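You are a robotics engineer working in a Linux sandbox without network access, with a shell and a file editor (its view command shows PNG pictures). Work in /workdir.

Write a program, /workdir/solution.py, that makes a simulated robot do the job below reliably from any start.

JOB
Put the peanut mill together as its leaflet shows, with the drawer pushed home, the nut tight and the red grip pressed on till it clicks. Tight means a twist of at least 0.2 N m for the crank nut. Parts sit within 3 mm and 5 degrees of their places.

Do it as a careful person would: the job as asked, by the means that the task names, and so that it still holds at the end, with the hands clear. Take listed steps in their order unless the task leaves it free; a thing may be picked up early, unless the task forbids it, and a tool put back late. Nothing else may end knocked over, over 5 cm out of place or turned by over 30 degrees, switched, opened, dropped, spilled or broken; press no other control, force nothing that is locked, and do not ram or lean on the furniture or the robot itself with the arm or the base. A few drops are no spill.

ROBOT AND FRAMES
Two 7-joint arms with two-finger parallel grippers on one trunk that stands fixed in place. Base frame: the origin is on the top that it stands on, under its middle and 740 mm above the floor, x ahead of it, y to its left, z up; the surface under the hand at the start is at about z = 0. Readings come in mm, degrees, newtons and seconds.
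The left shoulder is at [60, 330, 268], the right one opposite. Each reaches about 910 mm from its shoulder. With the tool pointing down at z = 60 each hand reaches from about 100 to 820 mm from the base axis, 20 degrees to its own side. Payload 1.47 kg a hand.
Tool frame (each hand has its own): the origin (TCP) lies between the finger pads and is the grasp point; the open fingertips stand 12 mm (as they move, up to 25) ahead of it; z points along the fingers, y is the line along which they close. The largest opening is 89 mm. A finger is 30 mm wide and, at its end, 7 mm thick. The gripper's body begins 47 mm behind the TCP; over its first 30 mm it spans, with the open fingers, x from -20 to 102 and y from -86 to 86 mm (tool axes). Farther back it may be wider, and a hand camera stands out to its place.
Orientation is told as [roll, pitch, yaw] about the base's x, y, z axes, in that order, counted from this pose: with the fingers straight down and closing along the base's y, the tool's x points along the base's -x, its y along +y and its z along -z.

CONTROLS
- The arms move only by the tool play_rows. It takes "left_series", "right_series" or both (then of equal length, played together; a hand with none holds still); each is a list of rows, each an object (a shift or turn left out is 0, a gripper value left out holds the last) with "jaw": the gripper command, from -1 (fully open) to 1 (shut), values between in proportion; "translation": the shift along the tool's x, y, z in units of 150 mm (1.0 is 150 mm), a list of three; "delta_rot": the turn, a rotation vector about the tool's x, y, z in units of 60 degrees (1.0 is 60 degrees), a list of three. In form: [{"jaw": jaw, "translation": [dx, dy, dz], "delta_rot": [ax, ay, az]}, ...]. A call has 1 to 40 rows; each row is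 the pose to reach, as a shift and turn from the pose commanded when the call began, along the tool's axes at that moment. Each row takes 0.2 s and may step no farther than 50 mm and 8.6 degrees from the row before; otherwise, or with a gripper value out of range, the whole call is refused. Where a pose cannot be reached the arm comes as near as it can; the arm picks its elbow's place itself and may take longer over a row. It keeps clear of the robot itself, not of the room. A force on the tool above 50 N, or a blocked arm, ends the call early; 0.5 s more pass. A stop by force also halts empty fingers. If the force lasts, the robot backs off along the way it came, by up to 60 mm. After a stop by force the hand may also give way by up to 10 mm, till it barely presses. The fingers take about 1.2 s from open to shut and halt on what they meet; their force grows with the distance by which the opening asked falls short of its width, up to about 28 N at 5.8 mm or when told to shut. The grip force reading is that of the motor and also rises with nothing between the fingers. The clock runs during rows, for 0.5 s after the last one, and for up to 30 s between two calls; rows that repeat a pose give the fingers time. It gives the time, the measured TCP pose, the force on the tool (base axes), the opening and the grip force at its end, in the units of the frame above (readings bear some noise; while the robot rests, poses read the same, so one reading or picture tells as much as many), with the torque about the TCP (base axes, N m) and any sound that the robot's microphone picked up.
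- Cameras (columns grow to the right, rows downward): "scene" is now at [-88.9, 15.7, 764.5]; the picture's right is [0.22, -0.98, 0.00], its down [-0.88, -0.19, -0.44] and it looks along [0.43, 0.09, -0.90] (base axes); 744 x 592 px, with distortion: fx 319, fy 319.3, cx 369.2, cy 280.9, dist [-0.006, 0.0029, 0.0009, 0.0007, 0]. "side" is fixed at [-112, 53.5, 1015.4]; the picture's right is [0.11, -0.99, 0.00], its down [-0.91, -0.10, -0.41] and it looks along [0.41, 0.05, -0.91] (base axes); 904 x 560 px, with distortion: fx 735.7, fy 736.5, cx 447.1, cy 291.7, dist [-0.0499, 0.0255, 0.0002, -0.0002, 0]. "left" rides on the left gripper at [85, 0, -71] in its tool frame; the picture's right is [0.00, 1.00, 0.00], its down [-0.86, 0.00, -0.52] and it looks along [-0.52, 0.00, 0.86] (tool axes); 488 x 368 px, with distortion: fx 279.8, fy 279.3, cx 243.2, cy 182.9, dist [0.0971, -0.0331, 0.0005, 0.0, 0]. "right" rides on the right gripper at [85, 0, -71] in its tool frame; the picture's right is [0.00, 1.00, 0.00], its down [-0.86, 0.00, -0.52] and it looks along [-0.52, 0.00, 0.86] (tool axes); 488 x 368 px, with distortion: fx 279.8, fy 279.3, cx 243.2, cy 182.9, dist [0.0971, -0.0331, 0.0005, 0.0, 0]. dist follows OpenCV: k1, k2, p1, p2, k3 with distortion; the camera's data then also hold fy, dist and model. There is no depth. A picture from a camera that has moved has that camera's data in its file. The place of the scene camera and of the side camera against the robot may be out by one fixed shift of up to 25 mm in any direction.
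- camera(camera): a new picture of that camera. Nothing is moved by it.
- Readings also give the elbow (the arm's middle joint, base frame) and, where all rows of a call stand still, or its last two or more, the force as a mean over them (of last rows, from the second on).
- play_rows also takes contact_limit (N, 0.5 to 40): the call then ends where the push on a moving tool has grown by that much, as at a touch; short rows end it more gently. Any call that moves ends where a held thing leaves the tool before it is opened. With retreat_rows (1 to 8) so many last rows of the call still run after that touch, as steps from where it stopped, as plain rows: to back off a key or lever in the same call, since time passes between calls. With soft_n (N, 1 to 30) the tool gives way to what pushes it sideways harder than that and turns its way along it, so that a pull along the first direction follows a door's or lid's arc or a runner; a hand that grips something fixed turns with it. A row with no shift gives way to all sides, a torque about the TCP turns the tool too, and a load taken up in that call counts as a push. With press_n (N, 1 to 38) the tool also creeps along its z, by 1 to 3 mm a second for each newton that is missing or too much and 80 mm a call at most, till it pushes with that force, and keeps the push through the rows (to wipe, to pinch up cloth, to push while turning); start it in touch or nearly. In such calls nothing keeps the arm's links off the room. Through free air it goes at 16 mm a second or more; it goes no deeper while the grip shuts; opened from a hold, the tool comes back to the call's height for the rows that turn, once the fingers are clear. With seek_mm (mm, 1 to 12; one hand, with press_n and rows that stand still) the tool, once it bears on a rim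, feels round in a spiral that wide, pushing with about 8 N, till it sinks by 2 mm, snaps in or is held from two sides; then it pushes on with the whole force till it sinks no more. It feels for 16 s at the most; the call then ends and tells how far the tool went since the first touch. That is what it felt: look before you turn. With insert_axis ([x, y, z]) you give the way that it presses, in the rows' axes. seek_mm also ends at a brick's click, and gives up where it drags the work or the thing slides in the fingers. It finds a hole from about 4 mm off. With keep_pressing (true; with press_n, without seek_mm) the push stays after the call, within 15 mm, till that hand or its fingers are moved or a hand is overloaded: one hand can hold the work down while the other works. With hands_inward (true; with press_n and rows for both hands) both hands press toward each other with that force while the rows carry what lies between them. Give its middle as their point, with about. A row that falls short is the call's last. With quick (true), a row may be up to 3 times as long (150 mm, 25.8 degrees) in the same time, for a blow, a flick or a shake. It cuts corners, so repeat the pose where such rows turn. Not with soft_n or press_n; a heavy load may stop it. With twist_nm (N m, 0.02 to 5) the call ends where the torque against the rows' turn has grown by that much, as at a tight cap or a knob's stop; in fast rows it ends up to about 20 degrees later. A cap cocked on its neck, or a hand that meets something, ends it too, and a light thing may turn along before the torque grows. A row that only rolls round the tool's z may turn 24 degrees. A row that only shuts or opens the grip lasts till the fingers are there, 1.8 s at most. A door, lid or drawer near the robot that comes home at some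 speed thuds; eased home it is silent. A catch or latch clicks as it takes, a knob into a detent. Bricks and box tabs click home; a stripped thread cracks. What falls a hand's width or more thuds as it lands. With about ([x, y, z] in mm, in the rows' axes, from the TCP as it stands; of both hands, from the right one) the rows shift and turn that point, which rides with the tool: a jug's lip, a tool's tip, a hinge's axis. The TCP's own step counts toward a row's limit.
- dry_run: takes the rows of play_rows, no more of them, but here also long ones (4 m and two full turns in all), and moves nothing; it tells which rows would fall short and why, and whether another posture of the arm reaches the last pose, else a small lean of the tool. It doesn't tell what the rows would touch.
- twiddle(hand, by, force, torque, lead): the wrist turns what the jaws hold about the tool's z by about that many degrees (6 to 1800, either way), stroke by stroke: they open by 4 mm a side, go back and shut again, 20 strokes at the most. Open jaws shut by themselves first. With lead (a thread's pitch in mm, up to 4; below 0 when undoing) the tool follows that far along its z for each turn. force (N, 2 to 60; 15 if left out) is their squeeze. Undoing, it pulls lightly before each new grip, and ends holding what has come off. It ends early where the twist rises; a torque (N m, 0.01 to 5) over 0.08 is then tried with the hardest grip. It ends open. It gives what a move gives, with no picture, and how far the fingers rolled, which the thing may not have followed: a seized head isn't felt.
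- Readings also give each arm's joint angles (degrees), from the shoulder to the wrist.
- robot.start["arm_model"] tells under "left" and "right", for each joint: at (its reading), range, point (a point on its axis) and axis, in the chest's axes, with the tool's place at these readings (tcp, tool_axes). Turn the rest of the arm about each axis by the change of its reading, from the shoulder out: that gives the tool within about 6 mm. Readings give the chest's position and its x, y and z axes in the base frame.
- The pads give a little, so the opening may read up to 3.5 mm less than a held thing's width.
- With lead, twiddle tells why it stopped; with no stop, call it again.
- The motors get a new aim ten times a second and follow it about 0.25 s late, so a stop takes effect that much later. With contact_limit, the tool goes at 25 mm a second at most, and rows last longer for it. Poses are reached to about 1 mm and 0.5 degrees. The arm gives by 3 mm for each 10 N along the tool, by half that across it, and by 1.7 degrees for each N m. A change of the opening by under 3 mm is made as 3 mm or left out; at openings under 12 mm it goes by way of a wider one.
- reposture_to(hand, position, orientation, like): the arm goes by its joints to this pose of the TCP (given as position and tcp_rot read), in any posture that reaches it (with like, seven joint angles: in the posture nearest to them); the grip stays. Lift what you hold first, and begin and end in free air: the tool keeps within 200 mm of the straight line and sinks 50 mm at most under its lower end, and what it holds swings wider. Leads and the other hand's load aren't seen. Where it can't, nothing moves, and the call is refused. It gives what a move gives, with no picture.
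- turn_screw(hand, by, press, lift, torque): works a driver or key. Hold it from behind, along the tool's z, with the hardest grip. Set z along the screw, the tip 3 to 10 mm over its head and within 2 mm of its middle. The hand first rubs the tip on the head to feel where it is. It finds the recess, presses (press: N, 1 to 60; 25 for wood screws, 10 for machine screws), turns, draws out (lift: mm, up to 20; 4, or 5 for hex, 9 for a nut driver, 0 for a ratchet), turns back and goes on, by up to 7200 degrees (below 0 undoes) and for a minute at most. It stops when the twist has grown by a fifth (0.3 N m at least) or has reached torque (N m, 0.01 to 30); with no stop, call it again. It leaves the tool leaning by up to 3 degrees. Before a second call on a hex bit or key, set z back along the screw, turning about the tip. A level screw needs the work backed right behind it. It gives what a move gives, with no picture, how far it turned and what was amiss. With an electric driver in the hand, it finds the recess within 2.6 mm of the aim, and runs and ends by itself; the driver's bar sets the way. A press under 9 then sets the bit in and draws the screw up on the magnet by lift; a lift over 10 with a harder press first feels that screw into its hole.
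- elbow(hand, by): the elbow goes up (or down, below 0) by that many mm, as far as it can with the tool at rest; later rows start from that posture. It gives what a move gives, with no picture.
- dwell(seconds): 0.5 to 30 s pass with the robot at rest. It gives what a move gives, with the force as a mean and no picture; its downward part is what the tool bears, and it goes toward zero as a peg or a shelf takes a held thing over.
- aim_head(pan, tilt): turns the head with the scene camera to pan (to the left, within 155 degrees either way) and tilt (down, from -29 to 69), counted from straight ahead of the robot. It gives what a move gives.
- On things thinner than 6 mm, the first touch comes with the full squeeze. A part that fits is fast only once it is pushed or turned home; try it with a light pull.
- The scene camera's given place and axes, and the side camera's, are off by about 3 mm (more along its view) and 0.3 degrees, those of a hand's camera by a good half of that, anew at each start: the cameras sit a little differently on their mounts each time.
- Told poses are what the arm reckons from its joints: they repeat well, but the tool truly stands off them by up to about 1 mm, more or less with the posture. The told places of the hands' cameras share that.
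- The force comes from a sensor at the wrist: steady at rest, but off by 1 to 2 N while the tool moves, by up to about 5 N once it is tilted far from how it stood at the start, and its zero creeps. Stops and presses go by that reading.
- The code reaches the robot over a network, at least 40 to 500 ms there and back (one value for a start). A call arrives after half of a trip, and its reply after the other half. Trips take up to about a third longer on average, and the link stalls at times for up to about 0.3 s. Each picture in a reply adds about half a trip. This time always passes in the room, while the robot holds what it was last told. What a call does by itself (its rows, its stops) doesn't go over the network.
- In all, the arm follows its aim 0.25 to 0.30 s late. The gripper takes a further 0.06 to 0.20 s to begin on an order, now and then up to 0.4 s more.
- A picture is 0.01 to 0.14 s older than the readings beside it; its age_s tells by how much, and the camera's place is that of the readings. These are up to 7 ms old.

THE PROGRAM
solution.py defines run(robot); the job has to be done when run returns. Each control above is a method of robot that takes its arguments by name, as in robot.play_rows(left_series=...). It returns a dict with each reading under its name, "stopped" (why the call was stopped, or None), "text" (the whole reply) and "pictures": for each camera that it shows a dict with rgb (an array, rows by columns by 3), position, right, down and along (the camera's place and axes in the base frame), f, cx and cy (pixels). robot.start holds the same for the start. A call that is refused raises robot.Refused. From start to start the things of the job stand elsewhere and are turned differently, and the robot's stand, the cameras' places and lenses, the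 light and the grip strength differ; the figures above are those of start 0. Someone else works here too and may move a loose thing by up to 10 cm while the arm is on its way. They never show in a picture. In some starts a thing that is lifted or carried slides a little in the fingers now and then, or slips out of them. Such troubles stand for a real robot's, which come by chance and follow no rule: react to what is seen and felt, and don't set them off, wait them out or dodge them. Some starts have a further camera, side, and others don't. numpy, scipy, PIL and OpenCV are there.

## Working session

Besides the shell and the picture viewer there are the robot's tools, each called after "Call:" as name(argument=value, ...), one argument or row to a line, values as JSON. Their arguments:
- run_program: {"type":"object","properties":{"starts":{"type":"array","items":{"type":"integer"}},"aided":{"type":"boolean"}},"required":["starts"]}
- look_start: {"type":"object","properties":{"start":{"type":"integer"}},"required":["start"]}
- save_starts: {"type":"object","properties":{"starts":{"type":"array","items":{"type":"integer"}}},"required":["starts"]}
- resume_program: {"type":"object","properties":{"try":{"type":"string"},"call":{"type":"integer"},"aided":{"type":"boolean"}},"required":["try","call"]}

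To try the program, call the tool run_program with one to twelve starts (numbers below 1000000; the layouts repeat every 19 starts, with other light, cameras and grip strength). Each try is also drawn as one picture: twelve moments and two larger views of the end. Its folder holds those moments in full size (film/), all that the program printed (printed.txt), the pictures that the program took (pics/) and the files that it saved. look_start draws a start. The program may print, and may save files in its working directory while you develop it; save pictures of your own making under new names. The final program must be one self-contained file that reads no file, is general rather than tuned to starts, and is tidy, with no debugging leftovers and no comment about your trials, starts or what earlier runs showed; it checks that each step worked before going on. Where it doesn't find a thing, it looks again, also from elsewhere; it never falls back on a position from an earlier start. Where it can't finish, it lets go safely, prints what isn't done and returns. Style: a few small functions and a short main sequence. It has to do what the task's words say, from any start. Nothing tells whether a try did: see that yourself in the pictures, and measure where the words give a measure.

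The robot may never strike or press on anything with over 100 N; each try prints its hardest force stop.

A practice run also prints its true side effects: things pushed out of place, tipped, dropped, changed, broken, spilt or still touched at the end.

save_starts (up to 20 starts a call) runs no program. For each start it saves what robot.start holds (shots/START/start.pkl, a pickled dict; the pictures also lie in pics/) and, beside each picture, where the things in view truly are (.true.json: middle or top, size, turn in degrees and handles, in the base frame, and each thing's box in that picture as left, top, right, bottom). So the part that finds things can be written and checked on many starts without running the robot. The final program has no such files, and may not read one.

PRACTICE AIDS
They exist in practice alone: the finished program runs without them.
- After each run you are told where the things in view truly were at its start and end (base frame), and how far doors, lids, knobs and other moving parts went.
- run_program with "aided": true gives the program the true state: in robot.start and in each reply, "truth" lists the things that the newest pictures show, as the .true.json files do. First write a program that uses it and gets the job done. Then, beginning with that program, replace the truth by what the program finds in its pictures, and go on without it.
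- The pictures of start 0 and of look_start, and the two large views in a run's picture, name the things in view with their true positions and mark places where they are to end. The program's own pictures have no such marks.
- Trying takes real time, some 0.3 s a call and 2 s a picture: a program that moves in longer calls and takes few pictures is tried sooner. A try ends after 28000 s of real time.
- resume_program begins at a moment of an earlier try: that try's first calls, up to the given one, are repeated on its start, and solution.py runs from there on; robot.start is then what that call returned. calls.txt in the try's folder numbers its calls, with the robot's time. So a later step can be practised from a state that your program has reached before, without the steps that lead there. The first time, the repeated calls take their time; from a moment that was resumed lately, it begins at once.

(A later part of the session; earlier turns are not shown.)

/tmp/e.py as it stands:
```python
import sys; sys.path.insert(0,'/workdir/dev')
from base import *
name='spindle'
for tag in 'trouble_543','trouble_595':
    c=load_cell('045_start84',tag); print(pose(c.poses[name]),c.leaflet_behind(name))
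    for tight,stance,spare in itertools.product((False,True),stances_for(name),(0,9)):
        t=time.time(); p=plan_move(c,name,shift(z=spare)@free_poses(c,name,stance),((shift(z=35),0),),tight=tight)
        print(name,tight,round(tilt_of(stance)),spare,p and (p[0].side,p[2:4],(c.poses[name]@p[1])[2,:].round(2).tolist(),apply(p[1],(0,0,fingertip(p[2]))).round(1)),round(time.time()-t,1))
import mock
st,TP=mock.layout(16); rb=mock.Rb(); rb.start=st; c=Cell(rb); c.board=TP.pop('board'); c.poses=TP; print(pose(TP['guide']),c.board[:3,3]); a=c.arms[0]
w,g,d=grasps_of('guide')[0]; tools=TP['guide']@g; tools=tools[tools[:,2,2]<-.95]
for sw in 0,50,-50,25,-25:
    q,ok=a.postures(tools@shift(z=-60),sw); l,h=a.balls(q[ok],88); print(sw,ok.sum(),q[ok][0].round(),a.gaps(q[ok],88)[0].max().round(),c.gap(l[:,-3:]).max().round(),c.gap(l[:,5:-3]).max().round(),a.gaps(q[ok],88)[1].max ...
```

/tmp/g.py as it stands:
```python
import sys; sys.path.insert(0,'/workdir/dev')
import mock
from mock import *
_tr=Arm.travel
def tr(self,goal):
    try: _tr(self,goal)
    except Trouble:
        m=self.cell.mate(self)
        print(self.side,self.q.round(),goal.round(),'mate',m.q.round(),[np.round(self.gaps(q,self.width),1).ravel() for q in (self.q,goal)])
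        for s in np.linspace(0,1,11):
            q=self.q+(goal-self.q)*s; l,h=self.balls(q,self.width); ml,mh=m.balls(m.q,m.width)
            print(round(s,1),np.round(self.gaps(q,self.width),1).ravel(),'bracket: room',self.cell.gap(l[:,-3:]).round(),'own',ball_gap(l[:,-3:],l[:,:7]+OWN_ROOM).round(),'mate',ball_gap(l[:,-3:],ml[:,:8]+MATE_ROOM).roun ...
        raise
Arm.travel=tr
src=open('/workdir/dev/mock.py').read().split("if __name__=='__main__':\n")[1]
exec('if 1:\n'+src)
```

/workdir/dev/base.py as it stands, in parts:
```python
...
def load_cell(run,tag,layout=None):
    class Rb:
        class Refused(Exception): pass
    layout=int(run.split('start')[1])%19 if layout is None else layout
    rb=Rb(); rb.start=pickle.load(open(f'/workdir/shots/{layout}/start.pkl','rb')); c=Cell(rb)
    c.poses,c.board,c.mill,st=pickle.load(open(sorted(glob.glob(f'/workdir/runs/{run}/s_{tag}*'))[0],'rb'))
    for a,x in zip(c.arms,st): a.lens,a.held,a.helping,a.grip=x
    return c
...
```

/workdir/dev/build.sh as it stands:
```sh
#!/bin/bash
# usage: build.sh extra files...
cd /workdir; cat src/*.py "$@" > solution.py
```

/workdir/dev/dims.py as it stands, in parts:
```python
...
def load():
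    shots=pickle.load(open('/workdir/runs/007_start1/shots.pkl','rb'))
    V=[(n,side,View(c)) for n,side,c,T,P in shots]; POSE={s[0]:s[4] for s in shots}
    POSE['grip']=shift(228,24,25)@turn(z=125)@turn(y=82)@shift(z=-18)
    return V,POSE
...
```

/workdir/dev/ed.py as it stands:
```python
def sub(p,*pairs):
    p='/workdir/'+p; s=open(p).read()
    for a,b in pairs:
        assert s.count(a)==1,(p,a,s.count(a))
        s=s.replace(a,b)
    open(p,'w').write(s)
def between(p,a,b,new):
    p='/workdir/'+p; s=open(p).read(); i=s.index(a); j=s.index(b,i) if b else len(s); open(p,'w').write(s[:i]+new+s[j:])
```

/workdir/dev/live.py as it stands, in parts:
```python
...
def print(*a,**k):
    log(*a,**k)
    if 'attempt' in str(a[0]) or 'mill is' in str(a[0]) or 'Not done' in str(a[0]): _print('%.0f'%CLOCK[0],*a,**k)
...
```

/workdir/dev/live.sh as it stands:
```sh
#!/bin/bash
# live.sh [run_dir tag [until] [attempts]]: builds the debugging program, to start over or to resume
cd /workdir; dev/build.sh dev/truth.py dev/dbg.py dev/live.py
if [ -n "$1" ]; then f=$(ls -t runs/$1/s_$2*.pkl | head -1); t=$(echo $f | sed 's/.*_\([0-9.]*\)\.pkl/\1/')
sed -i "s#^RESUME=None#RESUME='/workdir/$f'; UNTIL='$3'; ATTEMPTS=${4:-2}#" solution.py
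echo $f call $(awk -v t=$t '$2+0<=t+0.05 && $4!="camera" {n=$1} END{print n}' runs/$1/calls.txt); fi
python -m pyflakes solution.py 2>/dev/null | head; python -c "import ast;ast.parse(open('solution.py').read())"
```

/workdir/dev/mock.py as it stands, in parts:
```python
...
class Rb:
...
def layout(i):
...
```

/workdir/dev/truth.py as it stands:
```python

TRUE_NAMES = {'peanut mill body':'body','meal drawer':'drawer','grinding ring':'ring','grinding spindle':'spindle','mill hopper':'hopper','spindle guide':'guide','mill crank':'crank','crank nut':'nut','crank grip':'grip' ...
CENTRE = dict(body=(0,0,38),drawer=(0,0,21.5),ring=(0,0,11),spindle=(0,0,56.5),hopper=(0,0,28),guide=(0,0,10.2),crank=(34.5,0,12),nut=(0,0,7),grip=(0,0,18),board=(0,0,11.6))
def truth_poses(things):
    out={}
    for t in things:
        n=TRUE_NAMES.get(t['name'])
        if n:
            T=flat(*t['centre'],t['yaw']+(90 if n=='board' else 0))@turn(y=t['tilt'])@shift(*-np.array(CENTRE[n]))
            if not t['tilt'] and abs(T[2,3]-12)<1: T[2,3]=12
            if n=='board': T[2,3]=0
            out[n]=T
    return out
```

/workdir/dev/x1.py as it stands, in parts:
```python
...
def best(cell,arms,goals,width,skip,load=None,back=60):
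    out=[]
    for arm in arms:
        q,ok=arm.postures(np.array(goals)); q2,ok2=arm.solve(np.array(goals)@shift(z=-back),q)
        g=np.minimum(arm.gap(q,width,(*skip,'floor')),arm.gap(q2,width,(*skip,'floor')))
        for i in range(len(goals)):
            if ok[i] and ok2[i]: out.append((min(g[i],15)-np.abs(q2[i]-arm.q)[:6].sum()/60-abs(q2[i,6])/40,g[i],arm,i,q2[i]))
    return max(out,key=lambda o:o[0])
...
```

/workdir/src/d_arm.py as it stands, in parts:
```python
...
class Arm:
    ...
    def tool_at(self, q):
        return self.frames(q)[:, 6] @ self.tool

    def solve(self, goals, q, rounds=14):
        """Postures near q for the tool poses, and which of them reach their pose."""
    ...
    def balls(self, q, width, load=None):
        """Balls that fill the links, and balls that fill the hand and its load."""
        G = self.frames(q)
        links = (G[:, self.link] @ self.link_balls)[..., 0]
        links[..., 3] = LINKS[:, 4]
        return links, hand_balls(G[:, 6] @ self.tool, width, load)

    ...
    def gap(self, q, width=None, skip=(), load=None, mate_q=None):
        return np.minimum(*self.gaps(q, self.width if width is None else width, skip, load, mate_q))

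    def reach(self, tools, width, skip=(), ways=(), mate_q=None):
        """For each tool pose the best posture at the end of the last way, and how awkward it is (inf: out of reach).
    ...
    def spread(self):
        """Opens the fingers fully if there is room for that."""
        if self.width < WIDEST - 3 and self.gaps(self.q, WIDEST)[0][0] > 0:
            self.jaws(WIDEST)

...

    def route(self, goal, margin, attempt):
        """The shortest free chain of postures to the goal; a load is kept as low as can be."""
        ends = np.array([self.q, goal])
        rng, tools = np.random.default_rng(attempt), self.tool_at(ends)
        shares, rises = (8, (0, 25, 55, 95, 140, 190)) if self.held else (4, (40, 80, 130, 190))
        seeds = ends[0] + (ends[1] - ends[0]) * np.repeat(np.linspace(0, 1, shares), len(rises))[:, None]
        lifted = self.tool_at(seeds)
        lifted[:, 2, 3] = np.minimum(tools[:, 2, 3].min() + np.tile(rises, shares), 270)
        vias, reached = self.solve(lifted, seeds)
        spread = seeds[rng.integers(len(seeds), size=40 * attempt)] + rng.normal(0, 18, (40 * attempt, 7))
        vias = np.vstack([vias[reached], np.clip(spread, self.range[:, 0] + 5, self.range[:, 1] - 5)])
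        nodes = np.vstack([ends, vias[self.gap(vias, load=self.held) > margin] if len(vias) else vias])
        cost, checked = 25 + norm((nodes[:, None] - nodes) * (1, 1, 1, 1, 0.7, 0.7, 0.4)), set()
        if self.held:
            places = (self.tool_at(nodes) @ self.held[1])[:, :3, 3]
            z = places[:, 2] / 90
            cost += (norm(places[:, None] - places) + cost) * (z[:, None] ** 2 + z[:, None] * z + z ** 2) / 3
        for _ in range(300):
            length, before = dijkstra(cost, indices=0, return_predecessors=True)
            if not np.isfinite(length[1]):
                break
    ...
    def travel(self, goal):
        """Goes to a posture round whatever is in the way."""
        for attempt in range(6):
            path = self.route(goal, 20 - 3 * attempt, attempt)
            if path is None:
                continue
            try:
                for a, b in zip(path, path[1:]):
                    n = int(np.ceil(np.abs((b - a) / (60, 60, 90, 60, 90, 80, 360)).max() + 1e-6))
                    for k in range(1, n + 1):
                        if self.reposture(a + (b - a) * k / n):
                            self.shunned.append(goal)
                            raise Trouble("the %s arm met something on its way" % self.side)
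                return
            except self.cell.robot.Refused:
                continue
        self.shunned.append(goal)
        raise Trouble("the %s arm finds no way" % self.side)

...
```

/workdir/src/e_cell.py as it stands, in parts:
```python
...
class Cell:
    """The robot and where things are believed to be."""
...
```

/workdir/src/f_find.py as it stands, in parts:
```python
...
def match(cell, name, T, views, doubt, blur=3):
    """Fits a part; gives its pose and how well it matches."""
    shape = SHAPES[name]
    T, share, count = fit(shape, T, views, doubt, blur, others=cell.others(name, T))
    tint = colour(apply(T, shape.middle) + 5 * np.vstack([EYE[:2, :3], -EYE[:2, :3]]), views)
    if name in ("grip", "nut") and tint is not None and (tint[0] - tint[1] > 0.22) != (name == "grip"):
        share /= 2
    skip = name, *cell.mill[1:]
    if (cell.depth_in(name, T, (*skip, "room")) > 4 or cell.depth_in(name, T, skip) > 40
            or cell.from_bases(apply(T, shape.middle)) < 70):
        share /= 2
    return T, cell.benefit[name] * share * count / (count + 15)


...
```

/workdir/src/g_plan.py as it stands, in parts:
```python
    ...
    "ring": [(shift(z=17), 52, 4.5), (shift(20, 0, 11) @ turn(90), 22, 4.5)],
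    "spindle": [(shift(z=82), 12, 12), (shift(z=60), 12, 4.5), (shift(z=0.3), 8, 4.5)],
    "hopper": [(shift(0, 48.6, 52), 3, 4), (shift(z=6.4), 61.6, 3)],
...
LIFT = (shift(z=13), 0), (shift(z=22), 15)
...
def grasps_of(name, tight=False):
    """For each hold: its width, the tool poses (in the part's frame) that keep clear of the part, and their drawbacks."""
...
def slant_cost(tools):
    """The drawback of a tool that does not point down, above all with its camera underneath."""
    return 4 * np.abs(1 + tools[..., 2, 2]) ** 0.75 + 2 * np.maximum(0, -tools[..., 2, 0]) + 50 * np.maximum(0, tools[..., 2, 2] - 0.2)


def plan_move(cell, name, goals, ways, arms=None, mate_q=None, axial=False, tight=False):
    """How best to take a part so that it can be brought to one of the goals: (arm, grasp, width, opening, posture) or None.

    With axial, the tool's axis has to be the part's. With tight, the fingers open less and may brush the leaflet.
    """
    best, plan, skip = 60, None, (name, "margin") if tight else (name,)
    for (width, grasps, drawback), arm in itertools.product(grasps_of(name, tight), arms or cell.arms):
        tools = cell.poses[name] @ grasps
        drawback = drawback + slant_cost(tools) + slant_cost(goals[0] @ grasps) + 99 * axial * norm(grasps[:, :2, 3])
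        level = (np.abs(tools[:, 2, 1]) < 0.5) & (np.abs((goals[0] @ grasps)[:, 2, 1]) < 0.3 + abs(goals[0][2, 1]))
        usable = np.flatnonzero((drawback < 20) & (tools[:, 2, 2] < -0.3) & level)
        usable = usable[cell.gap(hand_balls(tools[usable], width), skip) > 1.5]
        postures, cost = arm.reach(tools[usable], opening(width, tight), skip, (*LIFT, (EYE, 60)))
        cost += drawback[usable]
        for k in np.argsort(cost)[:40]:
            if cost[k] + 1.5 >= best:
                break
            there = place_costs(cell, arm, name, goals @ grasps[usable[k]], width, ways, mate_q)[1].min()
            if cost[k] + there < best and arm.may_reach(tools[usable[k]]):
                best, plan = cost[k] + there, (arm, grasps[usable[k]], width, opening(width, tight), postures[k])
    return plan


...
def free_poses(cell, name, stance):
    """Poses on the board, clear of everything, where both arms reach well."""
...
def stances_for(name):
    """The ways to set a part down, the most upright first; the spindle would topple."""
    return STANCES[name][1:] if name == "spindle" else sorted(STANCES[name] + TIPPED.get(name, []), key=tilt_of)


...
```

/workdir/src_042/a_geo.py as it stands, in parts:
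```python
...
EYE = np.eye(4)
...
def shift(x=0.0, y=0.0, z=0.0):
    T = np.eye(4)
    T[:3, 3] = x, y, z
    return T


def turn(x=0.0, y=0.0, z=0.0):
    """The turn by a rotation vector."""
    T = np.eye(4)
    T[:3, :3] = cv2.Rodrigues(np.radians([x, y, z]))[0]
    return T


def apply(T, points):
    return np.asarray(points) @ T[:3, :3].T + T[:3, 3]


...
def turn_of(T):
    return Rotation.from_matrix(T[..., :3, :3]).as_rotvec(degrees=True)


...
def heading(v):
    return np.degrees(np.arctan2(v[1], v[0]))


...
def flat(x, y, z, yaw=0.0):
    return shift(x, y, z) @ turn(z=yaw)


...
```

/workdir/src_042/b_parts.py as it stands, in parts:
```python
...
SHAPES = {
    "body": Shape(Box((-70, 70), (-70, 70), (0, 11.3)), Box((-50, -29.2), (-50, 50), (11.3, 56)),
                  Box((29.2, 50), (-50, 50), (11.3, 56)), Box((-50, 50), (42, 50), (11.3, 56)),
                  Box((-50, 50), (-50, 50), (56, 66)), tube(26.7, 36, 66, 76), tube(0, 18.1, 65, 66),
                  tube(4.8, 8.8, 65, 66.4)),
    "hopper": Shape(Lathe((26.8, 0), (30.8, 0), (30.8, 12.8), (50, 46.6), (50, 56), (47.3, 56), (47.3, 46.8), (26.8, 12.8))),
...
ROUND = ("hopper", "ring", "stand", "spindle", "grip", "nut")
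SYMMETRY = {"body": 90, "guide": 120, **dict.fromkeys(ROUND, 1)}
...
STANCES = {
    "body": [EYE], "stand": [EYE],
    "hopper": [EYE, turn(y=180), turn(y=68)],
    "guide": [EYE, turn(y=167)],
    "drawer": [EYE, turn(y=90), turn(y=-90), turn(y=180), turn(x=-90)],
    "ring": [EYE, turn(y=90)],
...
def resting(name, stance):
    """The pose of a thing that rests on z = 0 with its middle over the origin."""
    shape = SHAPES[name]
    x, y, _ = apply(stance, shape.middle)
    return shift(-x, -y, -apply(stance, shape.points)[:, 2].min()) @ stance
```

```bash
cd /workdir/dev; python - <<'E'
from ed import *
sub('src/g_plan.py',('''(shift(z=0.3), 8, 4.5)],''','''(shift(z=-0.2), 8, 4.5)],'''),
('''        level = (np.abs(tools[:, 2, 1]) < 0.5) & (np.abs((goals[0] @ grasps)[:, 2, 1]) < 0.3 + abs(goals[0][2, 1]))
''','''        askew = np.abs((goals[0] @ grasps)[:, 2, 1]) - abs(goals[0][2, 1])
        level = (np.abs(tools[:, 2, 1]) < 0.5) & (askew < (0.5 if tight else 0.3))
'''))
sub('src/f_find.py',('''    shape = SHAPES[name]
    level = flat(''','''    shape = SHAPES[name]
    if name in ROUND and abs(T[2, 2]) < 0.7:
        T = T @ turn(z=heading(-T[2]))
    level = flat('''))
E
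sed -i "s/c=load_cell('045_start84',tag);/c=load_cell('045_start84',tag); c.poses[name]=settle(c,name,c.poses[name]);/; /^import mock/,\$d" /tmp/e.py; python /tmp/e.py; cut -c1-250 /tmp/g.txt
```

```text
[ 543.  -180.3   29.5] tilt 97.5 yaw -87.7 178.661222177538
spindle False 97 0 None 0.3
spindle False 97 9 None 0.0
spindle True 97 0 ('left', (8, 18), [0.13, -0.17, -0.98, 50.39], array([ 4.4, -0.8, -8.2])) 1.4
spindle True 97 9 ('left', (12, 22), [0.13, -0.34, -0.93, 41.74], array([ 4.2, -1.5, 52. ])) 0.8
[ 549.1 -180.1   24.9] tilt 103.2 yaw -87.5 187.51754390650765
spindle False 97 0 None 0.0
spindle False 97 9 None 0.0
spindle True 97 0 ('left', (8, 18), [0.23, -0.17, -0.96, 46.22], array([ 4.4, -0.8, -8.2])) 0.5
spindle True 97 9 ('left', (8, 18), [0.23, -0.17, -0.96, 46.22], array([ 4.4, -0.8, -8.2])) 0.4
6 body+14mm0 bod:l0/0 dra:r0/0 rin:l0/0 spi:l0/0 hop:l0/0 gui:l0/0 team60l cra:l0/0 team60l nut:r0/0 team60l team60l gri:r8/90 [room-7] 31 [2782. 1986.   20.]
right [ -45.  -20.    0.  145.    0.   55. -120.] [ 46.  62.  49.  59. -30.  68. -65.] mate [-25. -20.   0. 145.   0.  55. 120.] [array([88.5, 36.8]), array([35.7, 20.7])]
0.0 [88.5 36.8] bracket: room [99.] own [37.] mate [492.] post [259.] their bracket [547.]
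0.1 [39.1 36.8] bracket: room [99.] own [37.] mate [531.] post [309.] their bracket [572.]
0.2 [16.1 36.8] bracket: room [95.] own [37.] mate [556.] post [351.] their bracket [589.]
0.3 [-2.9 36.8] bracket: room [38.] own [37.] mate [569.] post [382.] their bracket [597.]
0.4 [-15.7  36.8] bracket: room [-10.] own [37.] mate [562.] post [403.] their bracket [593.]
0.5 [-59.   36.8] bracket: room [-19.] own [37.] mate [537.] post [412.] their bracket [579.]
0.6 [-40.4  36.8] bracket: room [7.] own [37.] mate [504.] post [408.] their bracket [519.]
0.7 [ 3.7 36.8] bracket: room [38.] own [37.] mate [462.] post [393.] their bracket [438.]
0.8 [45.6 36.7] bracket: room [73.] own [37.] mate [409.] post [366.] their bracket [362.]
0.9 [68.6 36.7] bracket: room [99.] own [37.] mate [345.] post [316.] their bracket [296.]
1.0 [35.7 20.7] bracket: room [99.] own [37.] mate [278.] post [253.] their bracket [248.]
16 gri:r8/90 t82 >(416,-11) dra:l0/0 rin:l29/15 spi:l0/0 hop:l0/0 gui:r15/15 FAIL the right arm finds no way in ['stack', 'fetch', 'take', 'take', 'clasp', 'go', 'tr', 'travel'] 31 [1396.  771.   14.]
```

```bash
cd /workdir/dev; python - <<'E'
from ed import *
sub('src/d_arm.py',('''        spread = seeds[rng.integers(len(seeds), size=40 * attempt)] + rng.normal(0, 18, (40 * attempt, 7))
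''','''        spread = np.vstack([seeds[rng.integers(len(seeds), size=30 * attempt)], rng.uniform(*np.sort(ends, 0), (30 * attempt, 7))])
        spread += rng.normal(0, 18, spread.shape)
'''))
E
sed -i 's/^_tr=Arm.travel/_rt=Arm.route\ndef rt(s,g,m,a):\n    t=time.time(); p=_rt(s,g,m,a)\n    if a>1: print(" attempt",a,p is not None and len(p),round(time.time()-t,1))\n    return p\nArm.route=rt\n_tr=Arm.travel/' /tmp/g.py; (python /tmp/g.py 6 > /tmp/g.txt 2>&1 &); python /tmp/g.py 16 | cut -c1-220;  cut -c1-220 /tmp/g.txt; cd ..; dev/live.sh 042_start84 trouble_338 spindle 4
```

```text
 attempt 2 False 2.1
 attempt 3 False 4.2
 attempt 4 False 4.0
 attempt 5 4 1.7
 attempt 2 7 1.3
 attempt 2 4 0.7
16 gri:r8/90 t82 >(416,-11) dra:l0/0 rin:l29/15 spi:l0/0 hop:l0/0 gui:r15/15 team300r cra:r0/0 team300r nut:l0/0 team300r team-60r gri:l8/90 49 [3697. 2094.   31.]
 attempt 2 4 0.5
6 body+14mm0 bod:l0/0 dra:r0/0 rin:l0/0 spi:l0/0 hop:l0/0 gui:l0/0 team60l cra:l0/0 team60l nut:r0/0 team60l team60l gri:r8/90 [room-7] 29 [2891. 1887.   21.]
runs/042_start84/s_trouble_338.2.pkl call 175
```

Call:
resume_program(
  try="042_start84",
  call=175,
  aided=true,
)

```text
start 84: the program ran to its end; ended at 612 s after 127 calls; force stops 0; side effects: none; picture: runs/046_start84/film.png
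truly, at the start (base frame, mm): peanut mill body middle [412.0, -31.0, 50.0], turned -11.0 degrees; meal drawer middle [307.0, 238.0, 34.0], turned 146.0 degrees; grinding ring middle [176.0, 81.0, 18.0], turned 90.0 degrees; grinding spindle middle [511.0, -119.0, 22.0], turned 136.0 degrees; mill hopper middle [485.0, 317.0, 40.0], turned 100.0 degrees; spindle guide middle [451.0, 160.0, 22.0], turned -90.0 degrees; mill crank middle [429.0, -291.0, 24.0], turned 79.0 degrees; crank nut middle [318.0, -336.0, 19.0], turned -147.0 degrees; crank grip middle [117.0, -218.0, 13.0], turned -43.0 degrees; peanut mill board middle [366.0, 5.0, 12.0], turned -90.0 degrees; new year tray board middle [560.0, -153.0, 626.0], turned -90.0 degrees; peanut mill leaflet middle [642.0, 1.0, 133.0], turned -90.0 degrees; new year tray middle [580.0, -135.0, 643.0], turned -90.0 degrees
truly, at the end (base frame, mm): peanut mill body middle [412.0, -31.0, 50.0], turned -11.0 degrees; meal drawer middle [409.0, -51.0, 46.0], turned -11.0 degrees; grinding ring middle [412.0, -31.0, 89.0], turned -144.0 degrees; grinding spindle middle [412.0, -31.0, 126.0], turned 173.0 degrees; mill hopper middle [485.0, 317.0, 40.0], turned 100.0 degrees; spindle guide middle [451.0, 160.0, 22.0], turned -90.0 degrees; mill crank middle [429.0, -291.0, 24.0], turned 79.0 degrees; crank nut middle [318.0, -336.0, 19.0], turned -147.0 degrees; crank grip middle [117.0, -218.0, 13.0], turned -43.0 degrees; peanut mill board middle [366.0, 5.0, 12.0], turned -90.0 degrees; peanut mill leaflet middle [643.0, 1.0, 133.0], turned -90.0 degrees
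```

```bash
cd /workdir/dev; python - <<'E'
from ed import *
between('src/d_arm.py','    def route(self, goal, margin, attempt):','        cost, checked = 25','''    def vias(self, ends, attempt):
        """Postures at several heights along the arm's swing; after the first attempt also along the chord, and at random."""
        rng, tools = np.random.default_rng(attempt), self.tool_at(ends)
        shares, rises = (8, (0, 25, 55, 95, 140, 190)) if self.held else (5, (40, 80, 130, 190))
        share = np.repeat(np.linspace(0, 1, shares), len(rises))[:, None]
        seeds = ends[0] + (ends[1] - ends[0]) * share
        lifted = self.tool_at(seeds)
        lifted[:, 2, 3] = np.minimum(tools[:, 2, 3].min() + np.tile(rises, shares), 270)
        swing, reached = self.solve(lifted, seeds)
        if not attempt:
            return swing[reached]
        lifted[:, :2, 3] = tools[0, :2, 3] + (tools[1] - tools[0])[:2, 3] * share
        found = np.vstack([swing, self.solve(lifted, seeds)[0]])
        spread = found[rng.integers(len(found), size=40 * attempt)] + rng.normal(0, 18, (40 * attempt, 7))
        return np.clip(np.vstack([found, spread]), self.range[:, 0] + 3, self.range[:, 1] - 3)

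    def route(self, goal, margin, attempt):
        """The shortest free chain of postures to the goal; a load is kept as low as can be."""
        ends = np.array([self.q, goal])
        nodes = np.vstack([ends, self.vias(ends, attempt)])
        nodes = nodes[(self.gap(nodes, load=self.held) > margin) | (np.arange(len(nodes)) < 2)]
''')
E
grep -n -A4 "nodes = nodes" ../src/d_arm.py | cut -c1-100; sed -i 's/if a>1: print/if a>0: print/' /tmp/g.py; (python /tmp/g.py 6 > /tmp/g.txt 2>&1 &); python /tmp/g.py 16 | cut -c1-220 | tr '\n' ';';  cut -c1-220 /tmp/g.txt | tr '\n' ';'; cd ..; dev/live.sh 042_start90 trouble_323 hopper 4
```

```text
257:        nodes = nodes[(self.gap(nodes, load=self.held) > margin) | (np.arange(len(nodes)) < 2)]
258-        cost, checked = 25 + norm((nodes[:, None] - nodes) * (1, 1, 1, 1, 0.7, 0.7, 0.4)), set()
259-        if self.held:
260-            places = (self.tool_at(nodes) @ self.held[1])[:, :3, 3]
261-            z = places[:, 2] / 90
 attempt 1 2 0.0; attempt 1 3 0.2; attempt 1 3 0.2; attempt 1 2 0.0; attempt 1 2 0.0; attempt 1 2 0.0; attempt 1 False 1.9; attempt 2 False 2.2; attempt 3 False 4.8; attempt 4 False 4.4; attempt 5 False 4.6;right [ -45.  -20.    0.  145.    0.   55. -120.] [ 46.  62.  49.  59. -30.  68. -65.] mate [-25. -20.   0. 145.   0.  55. 120.] [array([88.5, 36.8]), array([35.7, 20.7])];0.0 [88.5 36.8] bracket: room [99.] own [37.] mate [492.] post [259.] their bracket [547.];0.1 [39.1 36.8] bracket: room [99.] own [37.] mate [531.] post [309.] their bracket [572.];0.2 [16.1 36.8] bracket: room [95.] own [37.] mate [556.] post [351.] their bracket [589.];0.3 [-2.9 36.8] bracket: room [38.] own [37.] mate [569.] post [382.] their bracket [597.];0.4 [-15.7  36.8] bracket: room [-10.] own [37.] mate [562.] post [403.]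 their bracket [593.];0.5 [-59.   36.8] bracket: room [-19.] own [37.] mate [537.] post [412.] their bracket [579.];0.6 [-40.4  36.8] bracket: room [7.] own [37.] mate [504.] post [408.] their bracket [519.];0.7 [ 3.7 36.8] bracket: room [38.] own [37.] mate [462.] post [393.] their bracket [438.];0.8 [45.6 36.7] bracket: room [73.] own [37.] mate [409.] post [366.] their bracket [362.];0.9 [68.6 36.7] bracket: room [99.] own [37.] mate [345.] post [316.] their bracket [296.];1.0 [35.7 20.7] bracket: room [99.] own [37.] mate [278.] post [253.] their bracket [248.];16 gri:r8/90 t82 >(416,-11) dra:l0/0 rin:l29/15 spi:l0/0 hop:l0/0 gui:r15/15 FAIL the right arm finds no way in ['stack', 'fetch', 'take', 'take', 'clasp', 'go', 'tr', 'travel'] 41 [1396.  771.   14.]; attempt 1 2 0.0; attempt 1 2 0.0; attempt 1 3 0.4; attempt 1 2 0.0; attempt 1 4 0.8; attempt 1 2 0.0; attempt 1 3 0.3; attempt 1 2 0.0; attempt 1 2 0.0; attempt 1 3 0.3; attempt 1 2 0.0; attempt 1 3 0.3; attempt 1 False 0.1; attempt 2 4 1.1; attempt 1 2 0.0; attempt 1 2 0.0;6 body+14mm0 bod:l0/0 dra:r0/0 rin:l0/0 spi:l0/0 hop:l0/0 gui:l0/0 team60l cra:l0/0 team60l nut:r0/0 team60l team60l gri:r8/90 [room-7] 32 [2694. 1790.   20.];runs/042_start90/s_trouble_323.6.pkl call 169
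```

```bash
cd /workdir; python - <<'E'
import json,glob
for s in range(19):
    o={}
    for f in glob.glob(f'shots/{s}/pics/*.true.json'):
        d=json.load(open(f)); d=d if isinstance(d,list) else d['things']
        for t in d:
            if t['name']=='peanut mill board' or t['centre'][2]>400 and 'board' in t['name']: o[t['name'][:9]]=[int(x) for x in t['centre']]
    print(s,o)
E
grep -h -o "[a-z ]*board middle \[[^]]*\]" -r runs/*/printed.txt 2>/dev/null | head -3; cat dev/x_room.py | head -40
```

```text
0 {'peanut mi': [351, 65, 12]}
1 {'peanut mi': [342, 31, 12], 'new year ': [560, -103, 626]}
2 {'new year ': [560, -153, 626], 'peanut mi': [370, 0, 12]}
3 {'peanut mi': [370, 0, 12], 'new year ': [560, -153, 626]}
4 {'peanut mi': [320, 0, 12], 'new year ': [510, -153, 626]}
5 {'peanut mi': [346, 118, 12], 'new year ': [560, -53, 626]}
6 {'new year ': [560, -153, 626], 'peanut mi': [361, 3, 12]}
7 {'peanut mi': [362, 44, 12], 'new year ': [560, -103, 626]}
8 {'peanut mi': [366, 5, 12], 'new year ': [560, -153, 626]}
9 {'new year ': [560, -153, 626], 'peanut mi': [370, 0, 12]}
10 {'peanut mi': [320, 0, 12], 'new year ': [510, -153, 626]}
11 {'new year ': [560, -153, 626], 'peanut mi': [370, 0, 12]}
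12 {'peanut mi': [370, 0, 12], 'new year ': [560, -153, 626]}
13 {'peanut mi': [370, 0, 12], 'new year ': [560, -153, 626]}
14 {'peanut mi': [353, -4, 12], 'new year ': [560, -153, 626]}
15 {'peanut mi': [370, -50, 12], 'new year ': [560, -203, 626]}
16 {'peanut mi': [311, 70, 12], 'new year ': [510, -103, 626]}
17 {'peanut mi': [320, 50, 12], 'new year ': [510, -103, 626]}
18 {'new year ': [560, -153, 626], 'peanut mi': [370, 0, 12]}
import pickle
def run(robot):
    cell=Cell(robot); out=[]; L,R=cell.arms
    for a in cell.arms: a.line(shift(-20,0,235-a.T[2,3])@a.T)
    for a,pan,q in (L,55,L.rest),(L,55,[-28,-10,0,135,3,52,0]),(L,40,[20,0,0,130,0,60,0]),(L,40,[20,10,-40,130,0,60,0]),(R,-55,R.rest),(R,-40,[20,0,0,130,0,60,0]):
        a.reposture(np.array(q,float)); robot.aim_head(pan=pan,tilt=35); r=robot.camera(camera='scene'); out.append((a.side,a.q,r['pictures']['scene'])); print(a.q)
    pickle.dump(out,open('arm.pkl','wb'))
```

Call:
resume_program(
  try="042_start90",
  call=169,
  aided=true,
)

```text
start 90: the program ran to its end; ended at 467 s after 69 calls; force stops 0; side effects: none; picture: runs/047_start90/film.png
truly, at the start (base frame, mm): peanut mill body middle [395.0, -13.0, 50.0], turned 44.0 degrees; meal drawer middle [201.0, -60.0, 34.0], turned 168.0 degrees; grinding ring middle [260.0, -221.0, 23.0], turned 90.0 degrees; grinding spindle middle [488.0, -282.0, 69.0], turned -124.0 degrees; mill hopper middle [467.0, 303.0, 40.0], turned 79.0 degrees; spindle guide middle [432.0, 155.0, 22.0], turned -88.0 degrees; mill crank middle [392.0, -151.0, 24.0], turned 17.0 degrees; crank nut middle [334.0, -249.0, 19.0], turned -31.0 degrees; crank grip middle [226.0, -307.0, 25.0], turned -80.0 degrees; peanut mill board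 middle [353.0, -3.0, 12.0], turned -88.0 degrees; peanut mill leaflet middle [645.0, -45.0, 133.0], turned -90.0 degrees; new year tray board middle [560.0, -153.0, 626.0], turned -90.0 degrees
truly, at the end (base frame, mm): peanut mill body middle [395.0, -12.0, 50.0], turned 45.0 degrees; meal drawer middle [409.0, -26.0, 46.0], turned 45.0 degrees; grinding ring middle [395.0, -12.0, 89.0], turned 105.0 degrees; grinding spindle middle [395.0, -13.0, 126.0], turned -79.0 degrees; mill hopper middle [395.0, -12.0, 116.0], turned 166.0 degrees; spindle guide middle [432.0, 155.0, 22.0], turned -88.0 degrees; mill crank middle [392.0, -151.0, 24.0], turned 17.0 degrees; crank nut middle [334.0, -249.0, 19.0], turned -31.0 degrees; crank grip middle [223.0, -308.0, 25.0], turned -135.0 degrees; peanut mill board middle [353.0, -3.0, 12.0], turned -88.0 degrees; peanut mill leaflet middle [647.0, -45.0, 133.0], turned -90.0 degrees
```

```bash
cd /workdir; cat > /tmp/i.py <<'E'
import sys; sys.path.insert(0,'/workdir/dev')
from base import *
import mock
st,TP=mock.layout(16); rb=mock.Rb(); rb.start=st; c=Cell(rb); c.board=TP.pop('board'); c.poses=TP; L,R=c.arms
L.q=np.array([-25,-20,0,145,0,55,120.]); R.q=np.array([-45,-20,0,145,0,55,-120.]); goal=np.array([46,62,49,59,-30,68,-65.])
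print(R.tool_at(np.array([R.q,goal]))[:,:3,3], TP['body'][:3,3])
for q1 in (0,20,40,55,70,85):
  row=[]
  for q2 in (-20,-10,0,10,20,30,40,50):
    q=np.array([q1,q2,0,125-q2,0,55,0.]); l,h=R.balls(q,88); row.append('%4.0f/%3.0f'%(c.gap(l[:,5:]+(0,0,0,6))[0],R.gap(q,88)[0]))
  print(q1,*row)
w,g,d=grasps_of('guide')[0]; tools=TP['guide']@g
for a in L,R:
    q,cost=a.reach(tools,49,('guide',),(*LIFT,(EYE,60))); cost+=d+slant_cost(tools); k=cost.argmin(); print(a.side,cost[k],q[k].round(),tools[k][2,:3].round(2),np.isfinite(cost).sum())
E
python /tmp/i.py
```

```text
[[ 307.6  -577.66  181.63]
 [ 244.97  348.41  112.34]] [301.  70.  12.]
0   51/ 37   25/ 25    8/  8  -12/-12  -26/-48  -28/-91  -65/-127  -94/-157
20   58/ 37   29/ 29   13/ 13   -5/-32  -27/-70   -3/-100  -46/-137  -88/-171
40   80/ 37   49/ 37   33/ 33   14/ 14  -11/-11    1/-25   21/-66  -18/-105
55   99/ 37   81/ 37   62/ 37   42/ 37   21/ 21   19/ 19   42/ 37   81/  6
70   99/ 37   99/ 37   94/ 37   78/ 37   67/ 21   64/ 28   77/ 26   99/  1
85   99/  9   99/ 11   99/-37   99/-74   99/-72   99/-101   99/-111   99/-108
left 3.8460658427819547 [  9. -17.   0. 157. -11.  68. -15.] [-0.5   0.   -0.87] 27
right 3.589522455249353 [ 64.  52.   1.  66.  33.  63. -99.] [ 0.5   0.   -0.87] 12
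```

```bash
cd /workdir/dev; python - <<'E'
from ed import *
between('src/d_arm.py','        swing, reached = self.solve(lifted, seeds)','    def route(self','''        swing, reached = self.solve(lifted, seeds)
        if not attempt:
            return swing[reached]
        upright = [(pan, lean, 0, 125 - lean, 0, 55, ends[:, 6].mean()) for pan in range(-50, 71, 20) for lean in (-20, 10, 40)]
        found = np.vstack([swing, upright])
        spread = found[rng.integers(len(found), size=40 * attempt)] + rng.normal(0, 18, (40 * attempt, 7))
        return np.clip(np.vstack([found, spread]), self.range[:, 0] + 3, self.range[:, 1] - 3)

''')
sub('src/d_arm.py',('along the arm\'s swing; after the first attempt also along the chord, and at random.','along the way; after the first attempt also some with the tool upright, and some at random.'),
('''        share = np.repeat(np.linspace(0, 1, shares), len(rises))[:, None]
        seeds = ends[0] + (ends[1] - ends[0]) * share
''','''        seeds = np.repeat(np.linspace(*ends, shares), len(rises), 0)
'''),('for attempt in range(6):\n            path','for attempt in range(5):\n            path'))
E
sed -i 's/if a>0: print/if a>1: print/' /tmp/g.py; (python /tmp/g.py 6 0 1 2 3 5 7 8 9 > /tmp/g.txt 2>&1 &); python /tmp/g.py 16 10 11 12 13 14 15 17 18 | cut -c1-200; sleep 15; cut -c1-200 /tmp/g.txt
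```

```text
 attempt 2 5 1.8
 attempt 2 3 0.2
 attempt 2 4 1.9
 attempt 2 4 0.6
 attempt 2 3 0.2
16 gri:r8/90 t82 >(416,-11) dra:l0/0 rin:l29/15 spi:l0/0 hop:l0/0 gui:r15/15 team300r cra:r0/0 team300r nut:l0/0 team300r team-60r gri:l8/90 41 [3242. 2051.   27.]
 attempt 2 3 0.1
10 rin:r0/0 t0 >(350,-150) dra:r0/0 rin:l0/0 spi:l0/0 [room10] hop:l0/0 gui:l0/0 team300r cra:l0/0 team300r nut:l0/0 team300r team-60r gri:l22/60 25 [2663. 1498.   25.]
11 dra:r0/0 rin:r0/0 spi:r0/0 hop:l0/0 gui:l0/0 team300r cra:l0/0 t0 >(459,133) cra:l0/0 team300r nut:l30/30 team300r team-60r gri:l22/60 25 [2972. 1845.   21.]
12 dra:l0/0 rin:l8/15 spi:l0/0 hop:l0/0 gui:l0/0 team60l cra:r0/0 team60l nut:r0/0 team60l team60l gri:r7/75 24 [2527. 1470.   20.]
13 body+20mm8 bod:r0/0 dra:r0/0 rin:l15/15 spi:r0/0 hop:l15/15 gui:r0/0 team60l cra:r0/0 team60l nut:r0/0 team60l team60l gri:r7/75 29 [3393. 2446.   22.]
14 dra:l0/0 rin:l0/0 spi:r0/0 hop:l0/0 gui:l0/0 team290r cra:l0/0 team290r nut:l0/0 team290r team-70r gri:l52/30 25 [2609. 1571.   21.]
 attempt 2 3 0.2
 attempt 2 5 0.8
 attempt 2 3 0.4
15 dra:r0/0 rin:l0/0 spi:r0/0 hop:r0/0 gui:l0/0 team290r cra:r0/0 team290r nut:l0/0 team290r team-70r gri:l15/15 33 [3123. 1981.   21.]
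 attempt 2 3 0.6
17 body+30mm8 bod:l0/0 dra:r0/0 rin:l15/15 spi:l0/0 hop:l0/0 gui:l0/0 team300r cra:l0/0 team300r nut:l0/0 [room10] team300r team-60r gri:l7/75 28 [2623. 1806.   15.]
18 dra:r0/0 rin:l15/15 spi:l0/0 hop:l0/0 gui:l0/0 team300r cra:l0/0 team300r nut:l15/15 team300r team-60r gri:l22/60 27 [2517. 1654.   16.]
6 body+14mm0 bod:l0/0 dra:r0/0 rin:l0/0 spi:l0/0 hop:l0/0 gui:l0/0 team60l cra:l0/0 team60l nut:r0/0 team60l team60l gri:r8/90 [room-7] 26 [2689. 1913.   19.]
 attempt 2 3 0.1
0 rin:l0/0 t0 >(228,-83) dra:r0/0 rin:l0/0 spi:r7/90 hop:l0/0 gui:l0/0 team300r cra:l0/0 team300r nut:l0/0 team300r team-60r gri:l60/90 [room5] t82 >(296,-159) gri:l22/60 26 [2736. 1564.   19.]
1 gri:l8/90 t82 >(198,-83) dra:r0/0 rin:l15/15 spi:l0/0 hop:l0/0 gui:l0/0 team290r cra:l0/0 team290r nut:l0/0 team290r team-70r gri:l7/75 28 [2713. 1643.   23.]
2 dra:r0/0 rin:l30/30 t0 >(310,120) rin:l0/0 spi:l0/0 hop:l0/0 gui:l0/0 team300r cra:l0/0 team300r nut:l0/0 team300r team-60r gri:l8/90 30 [2963. 1675.   24.]
3 dra:r0/0 rin:l0/0 spi:l0/0 hop:l0/0 gui:l0/0 team60l cra:l0/0 team60l nut:r0/0 team60l team60l gri:r30/30 23 [2601. 1541.   19.]
5 dra:r0/0 [room5] rin:l0/0 spi:l0/0 hop:l0/0 gui:l0/0 team300r cra:l0/0 team300r nut:l0/0 team300r team-60r gri:l7/75 22 [2505. 1525.   18.]
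7 dra:r0/0 rin:l0/0 spi:l0/0 hop:l0/0 gui:l0/0 team300r cra:r0/0 team60l nut:r0/0 team60l team60l gri:l8/90 t82 >(251,-91) gri:r7/75 27 [2807. 1803.   21.]
8 dra:r0/0 rin:r18/0 spi:r7/90 hop:l15/15 gui:l0/0 team290r cra:r0/0 team70l nut:r0/0 team70l team70l gri:r37/45 24 [3276. 2074.   21.]
9 dra:l0/0 rin:l0/0 spi:r0/0 hop:l0/0 gui:l0/0 team300r cra:r0/0 team60l nut:r0/0 team60l team60l gri:r37/114 t82 >(325,-159) gri:r22/60 27 [2914. 1570.   24.]
```

```bash
cd /workdir; cat > /tmp/j.py <<'E'
import sys; sys.path.insert(0,'/workdir/dev')
from base import *
c=load_cell('042_start84','trouble_338'); c.arms[0].held=c.arms[1].held=None; c.poses={n:T for n,T in c.poses.items() if n in('body','drawer')}; c.mill=['body','drawer']
def lowest(name,R,foot):
    P=apply(R,SHAPES[name].points); best=None
    for x in np.arange(100,230,1.):
        X=P[:,0]+x; z=(np.maximum(np.where(X<170,12,0),(X-foot)/.53)-P[:,2]).max()
        if best is None or z<=best[1]+.01: best=(x,z)
    return c.board@shift(best[0],130,best[1])@R
for name in 'ring','spindle','hopper','guide','crank','nut','grip','drawer':
  for st in STANCES[name]:
    if name=='spindle' and st is STANCES[name][0]: continue
    row=[]
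    for foot in 176,195:
      for yaw in ((0,) if abs(st[2,2])>.99 and name in SYMMETRY else (0,45,90,135,180)):
        c.poses[name]=lowest(name,turn(z=yaw)@resting(name,st),foot); r='-'
        for tight,stance,spare in itertools.product((False,True),stances_for(name),(0,9)):
            if plan_move(c,name,shift(z=spare)@free_poses(c,name,stance),((shift(z=35),0),),tight=tight): r='T' if tight else 'o'; break
        row.append(r)
      row.append(' ')
    print(name,turn_of(st).round(),''.join(row),flush=True)
  del c.poses[name]
E
(python /tmp/j.py > /tmp/j.txt 2>&1 &); sleep 240; cat /tmp/j.txt
```

```text
ring [0. 0. 0.] o o 
ring [ 0. 90.  0.] ooooo TToTT 
spindle [ 0. 97.  0.] ooToo ooTTo 
hopper [0. 0. 0.] o o 
hopper [  0. 180.   0.] o o 
hopper [ 0. 68.  0.] ooooo ooooo 
guide [0. 0. 0.] o o 
guide [  0. 167.   0.] ooooo ooooo 
crank [0. 0. 0.] oo-TT oo-TT 
crank [90.  0.  0.] ooToo oT-To 
crank [-90.  -0.  -0.] oo-oo oT-To 
crank [179.  -0.  14.] oo-oo oo-To 
nut [0. 0. 0.] o T 
nut [  0. 180.   0.] o T 
nut [ 0. 90.  0.] oToTT TTT-T 
grip [ 0. 82.  0.] ooToo TTTTT 
grip [0. 0. 0.] o T 
grip [  0. 180.   0.] o T 
drawer [0. 0. 0.] ooooo ooooo 
drawer [ 0. 90.  0.] --ooo --ooo 
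drawer [ -0. -90.  -0.] oo--- oo--- 
drawer [  0. 180.   0.] -ooo- -ToT- 
drawer [-90.  -0.  -0.] ----- ----- 
```

```bash
cd /workdir; rm -rf src_048; cp -r src src_048; dev/live.sh
```

```text
(no output)
```

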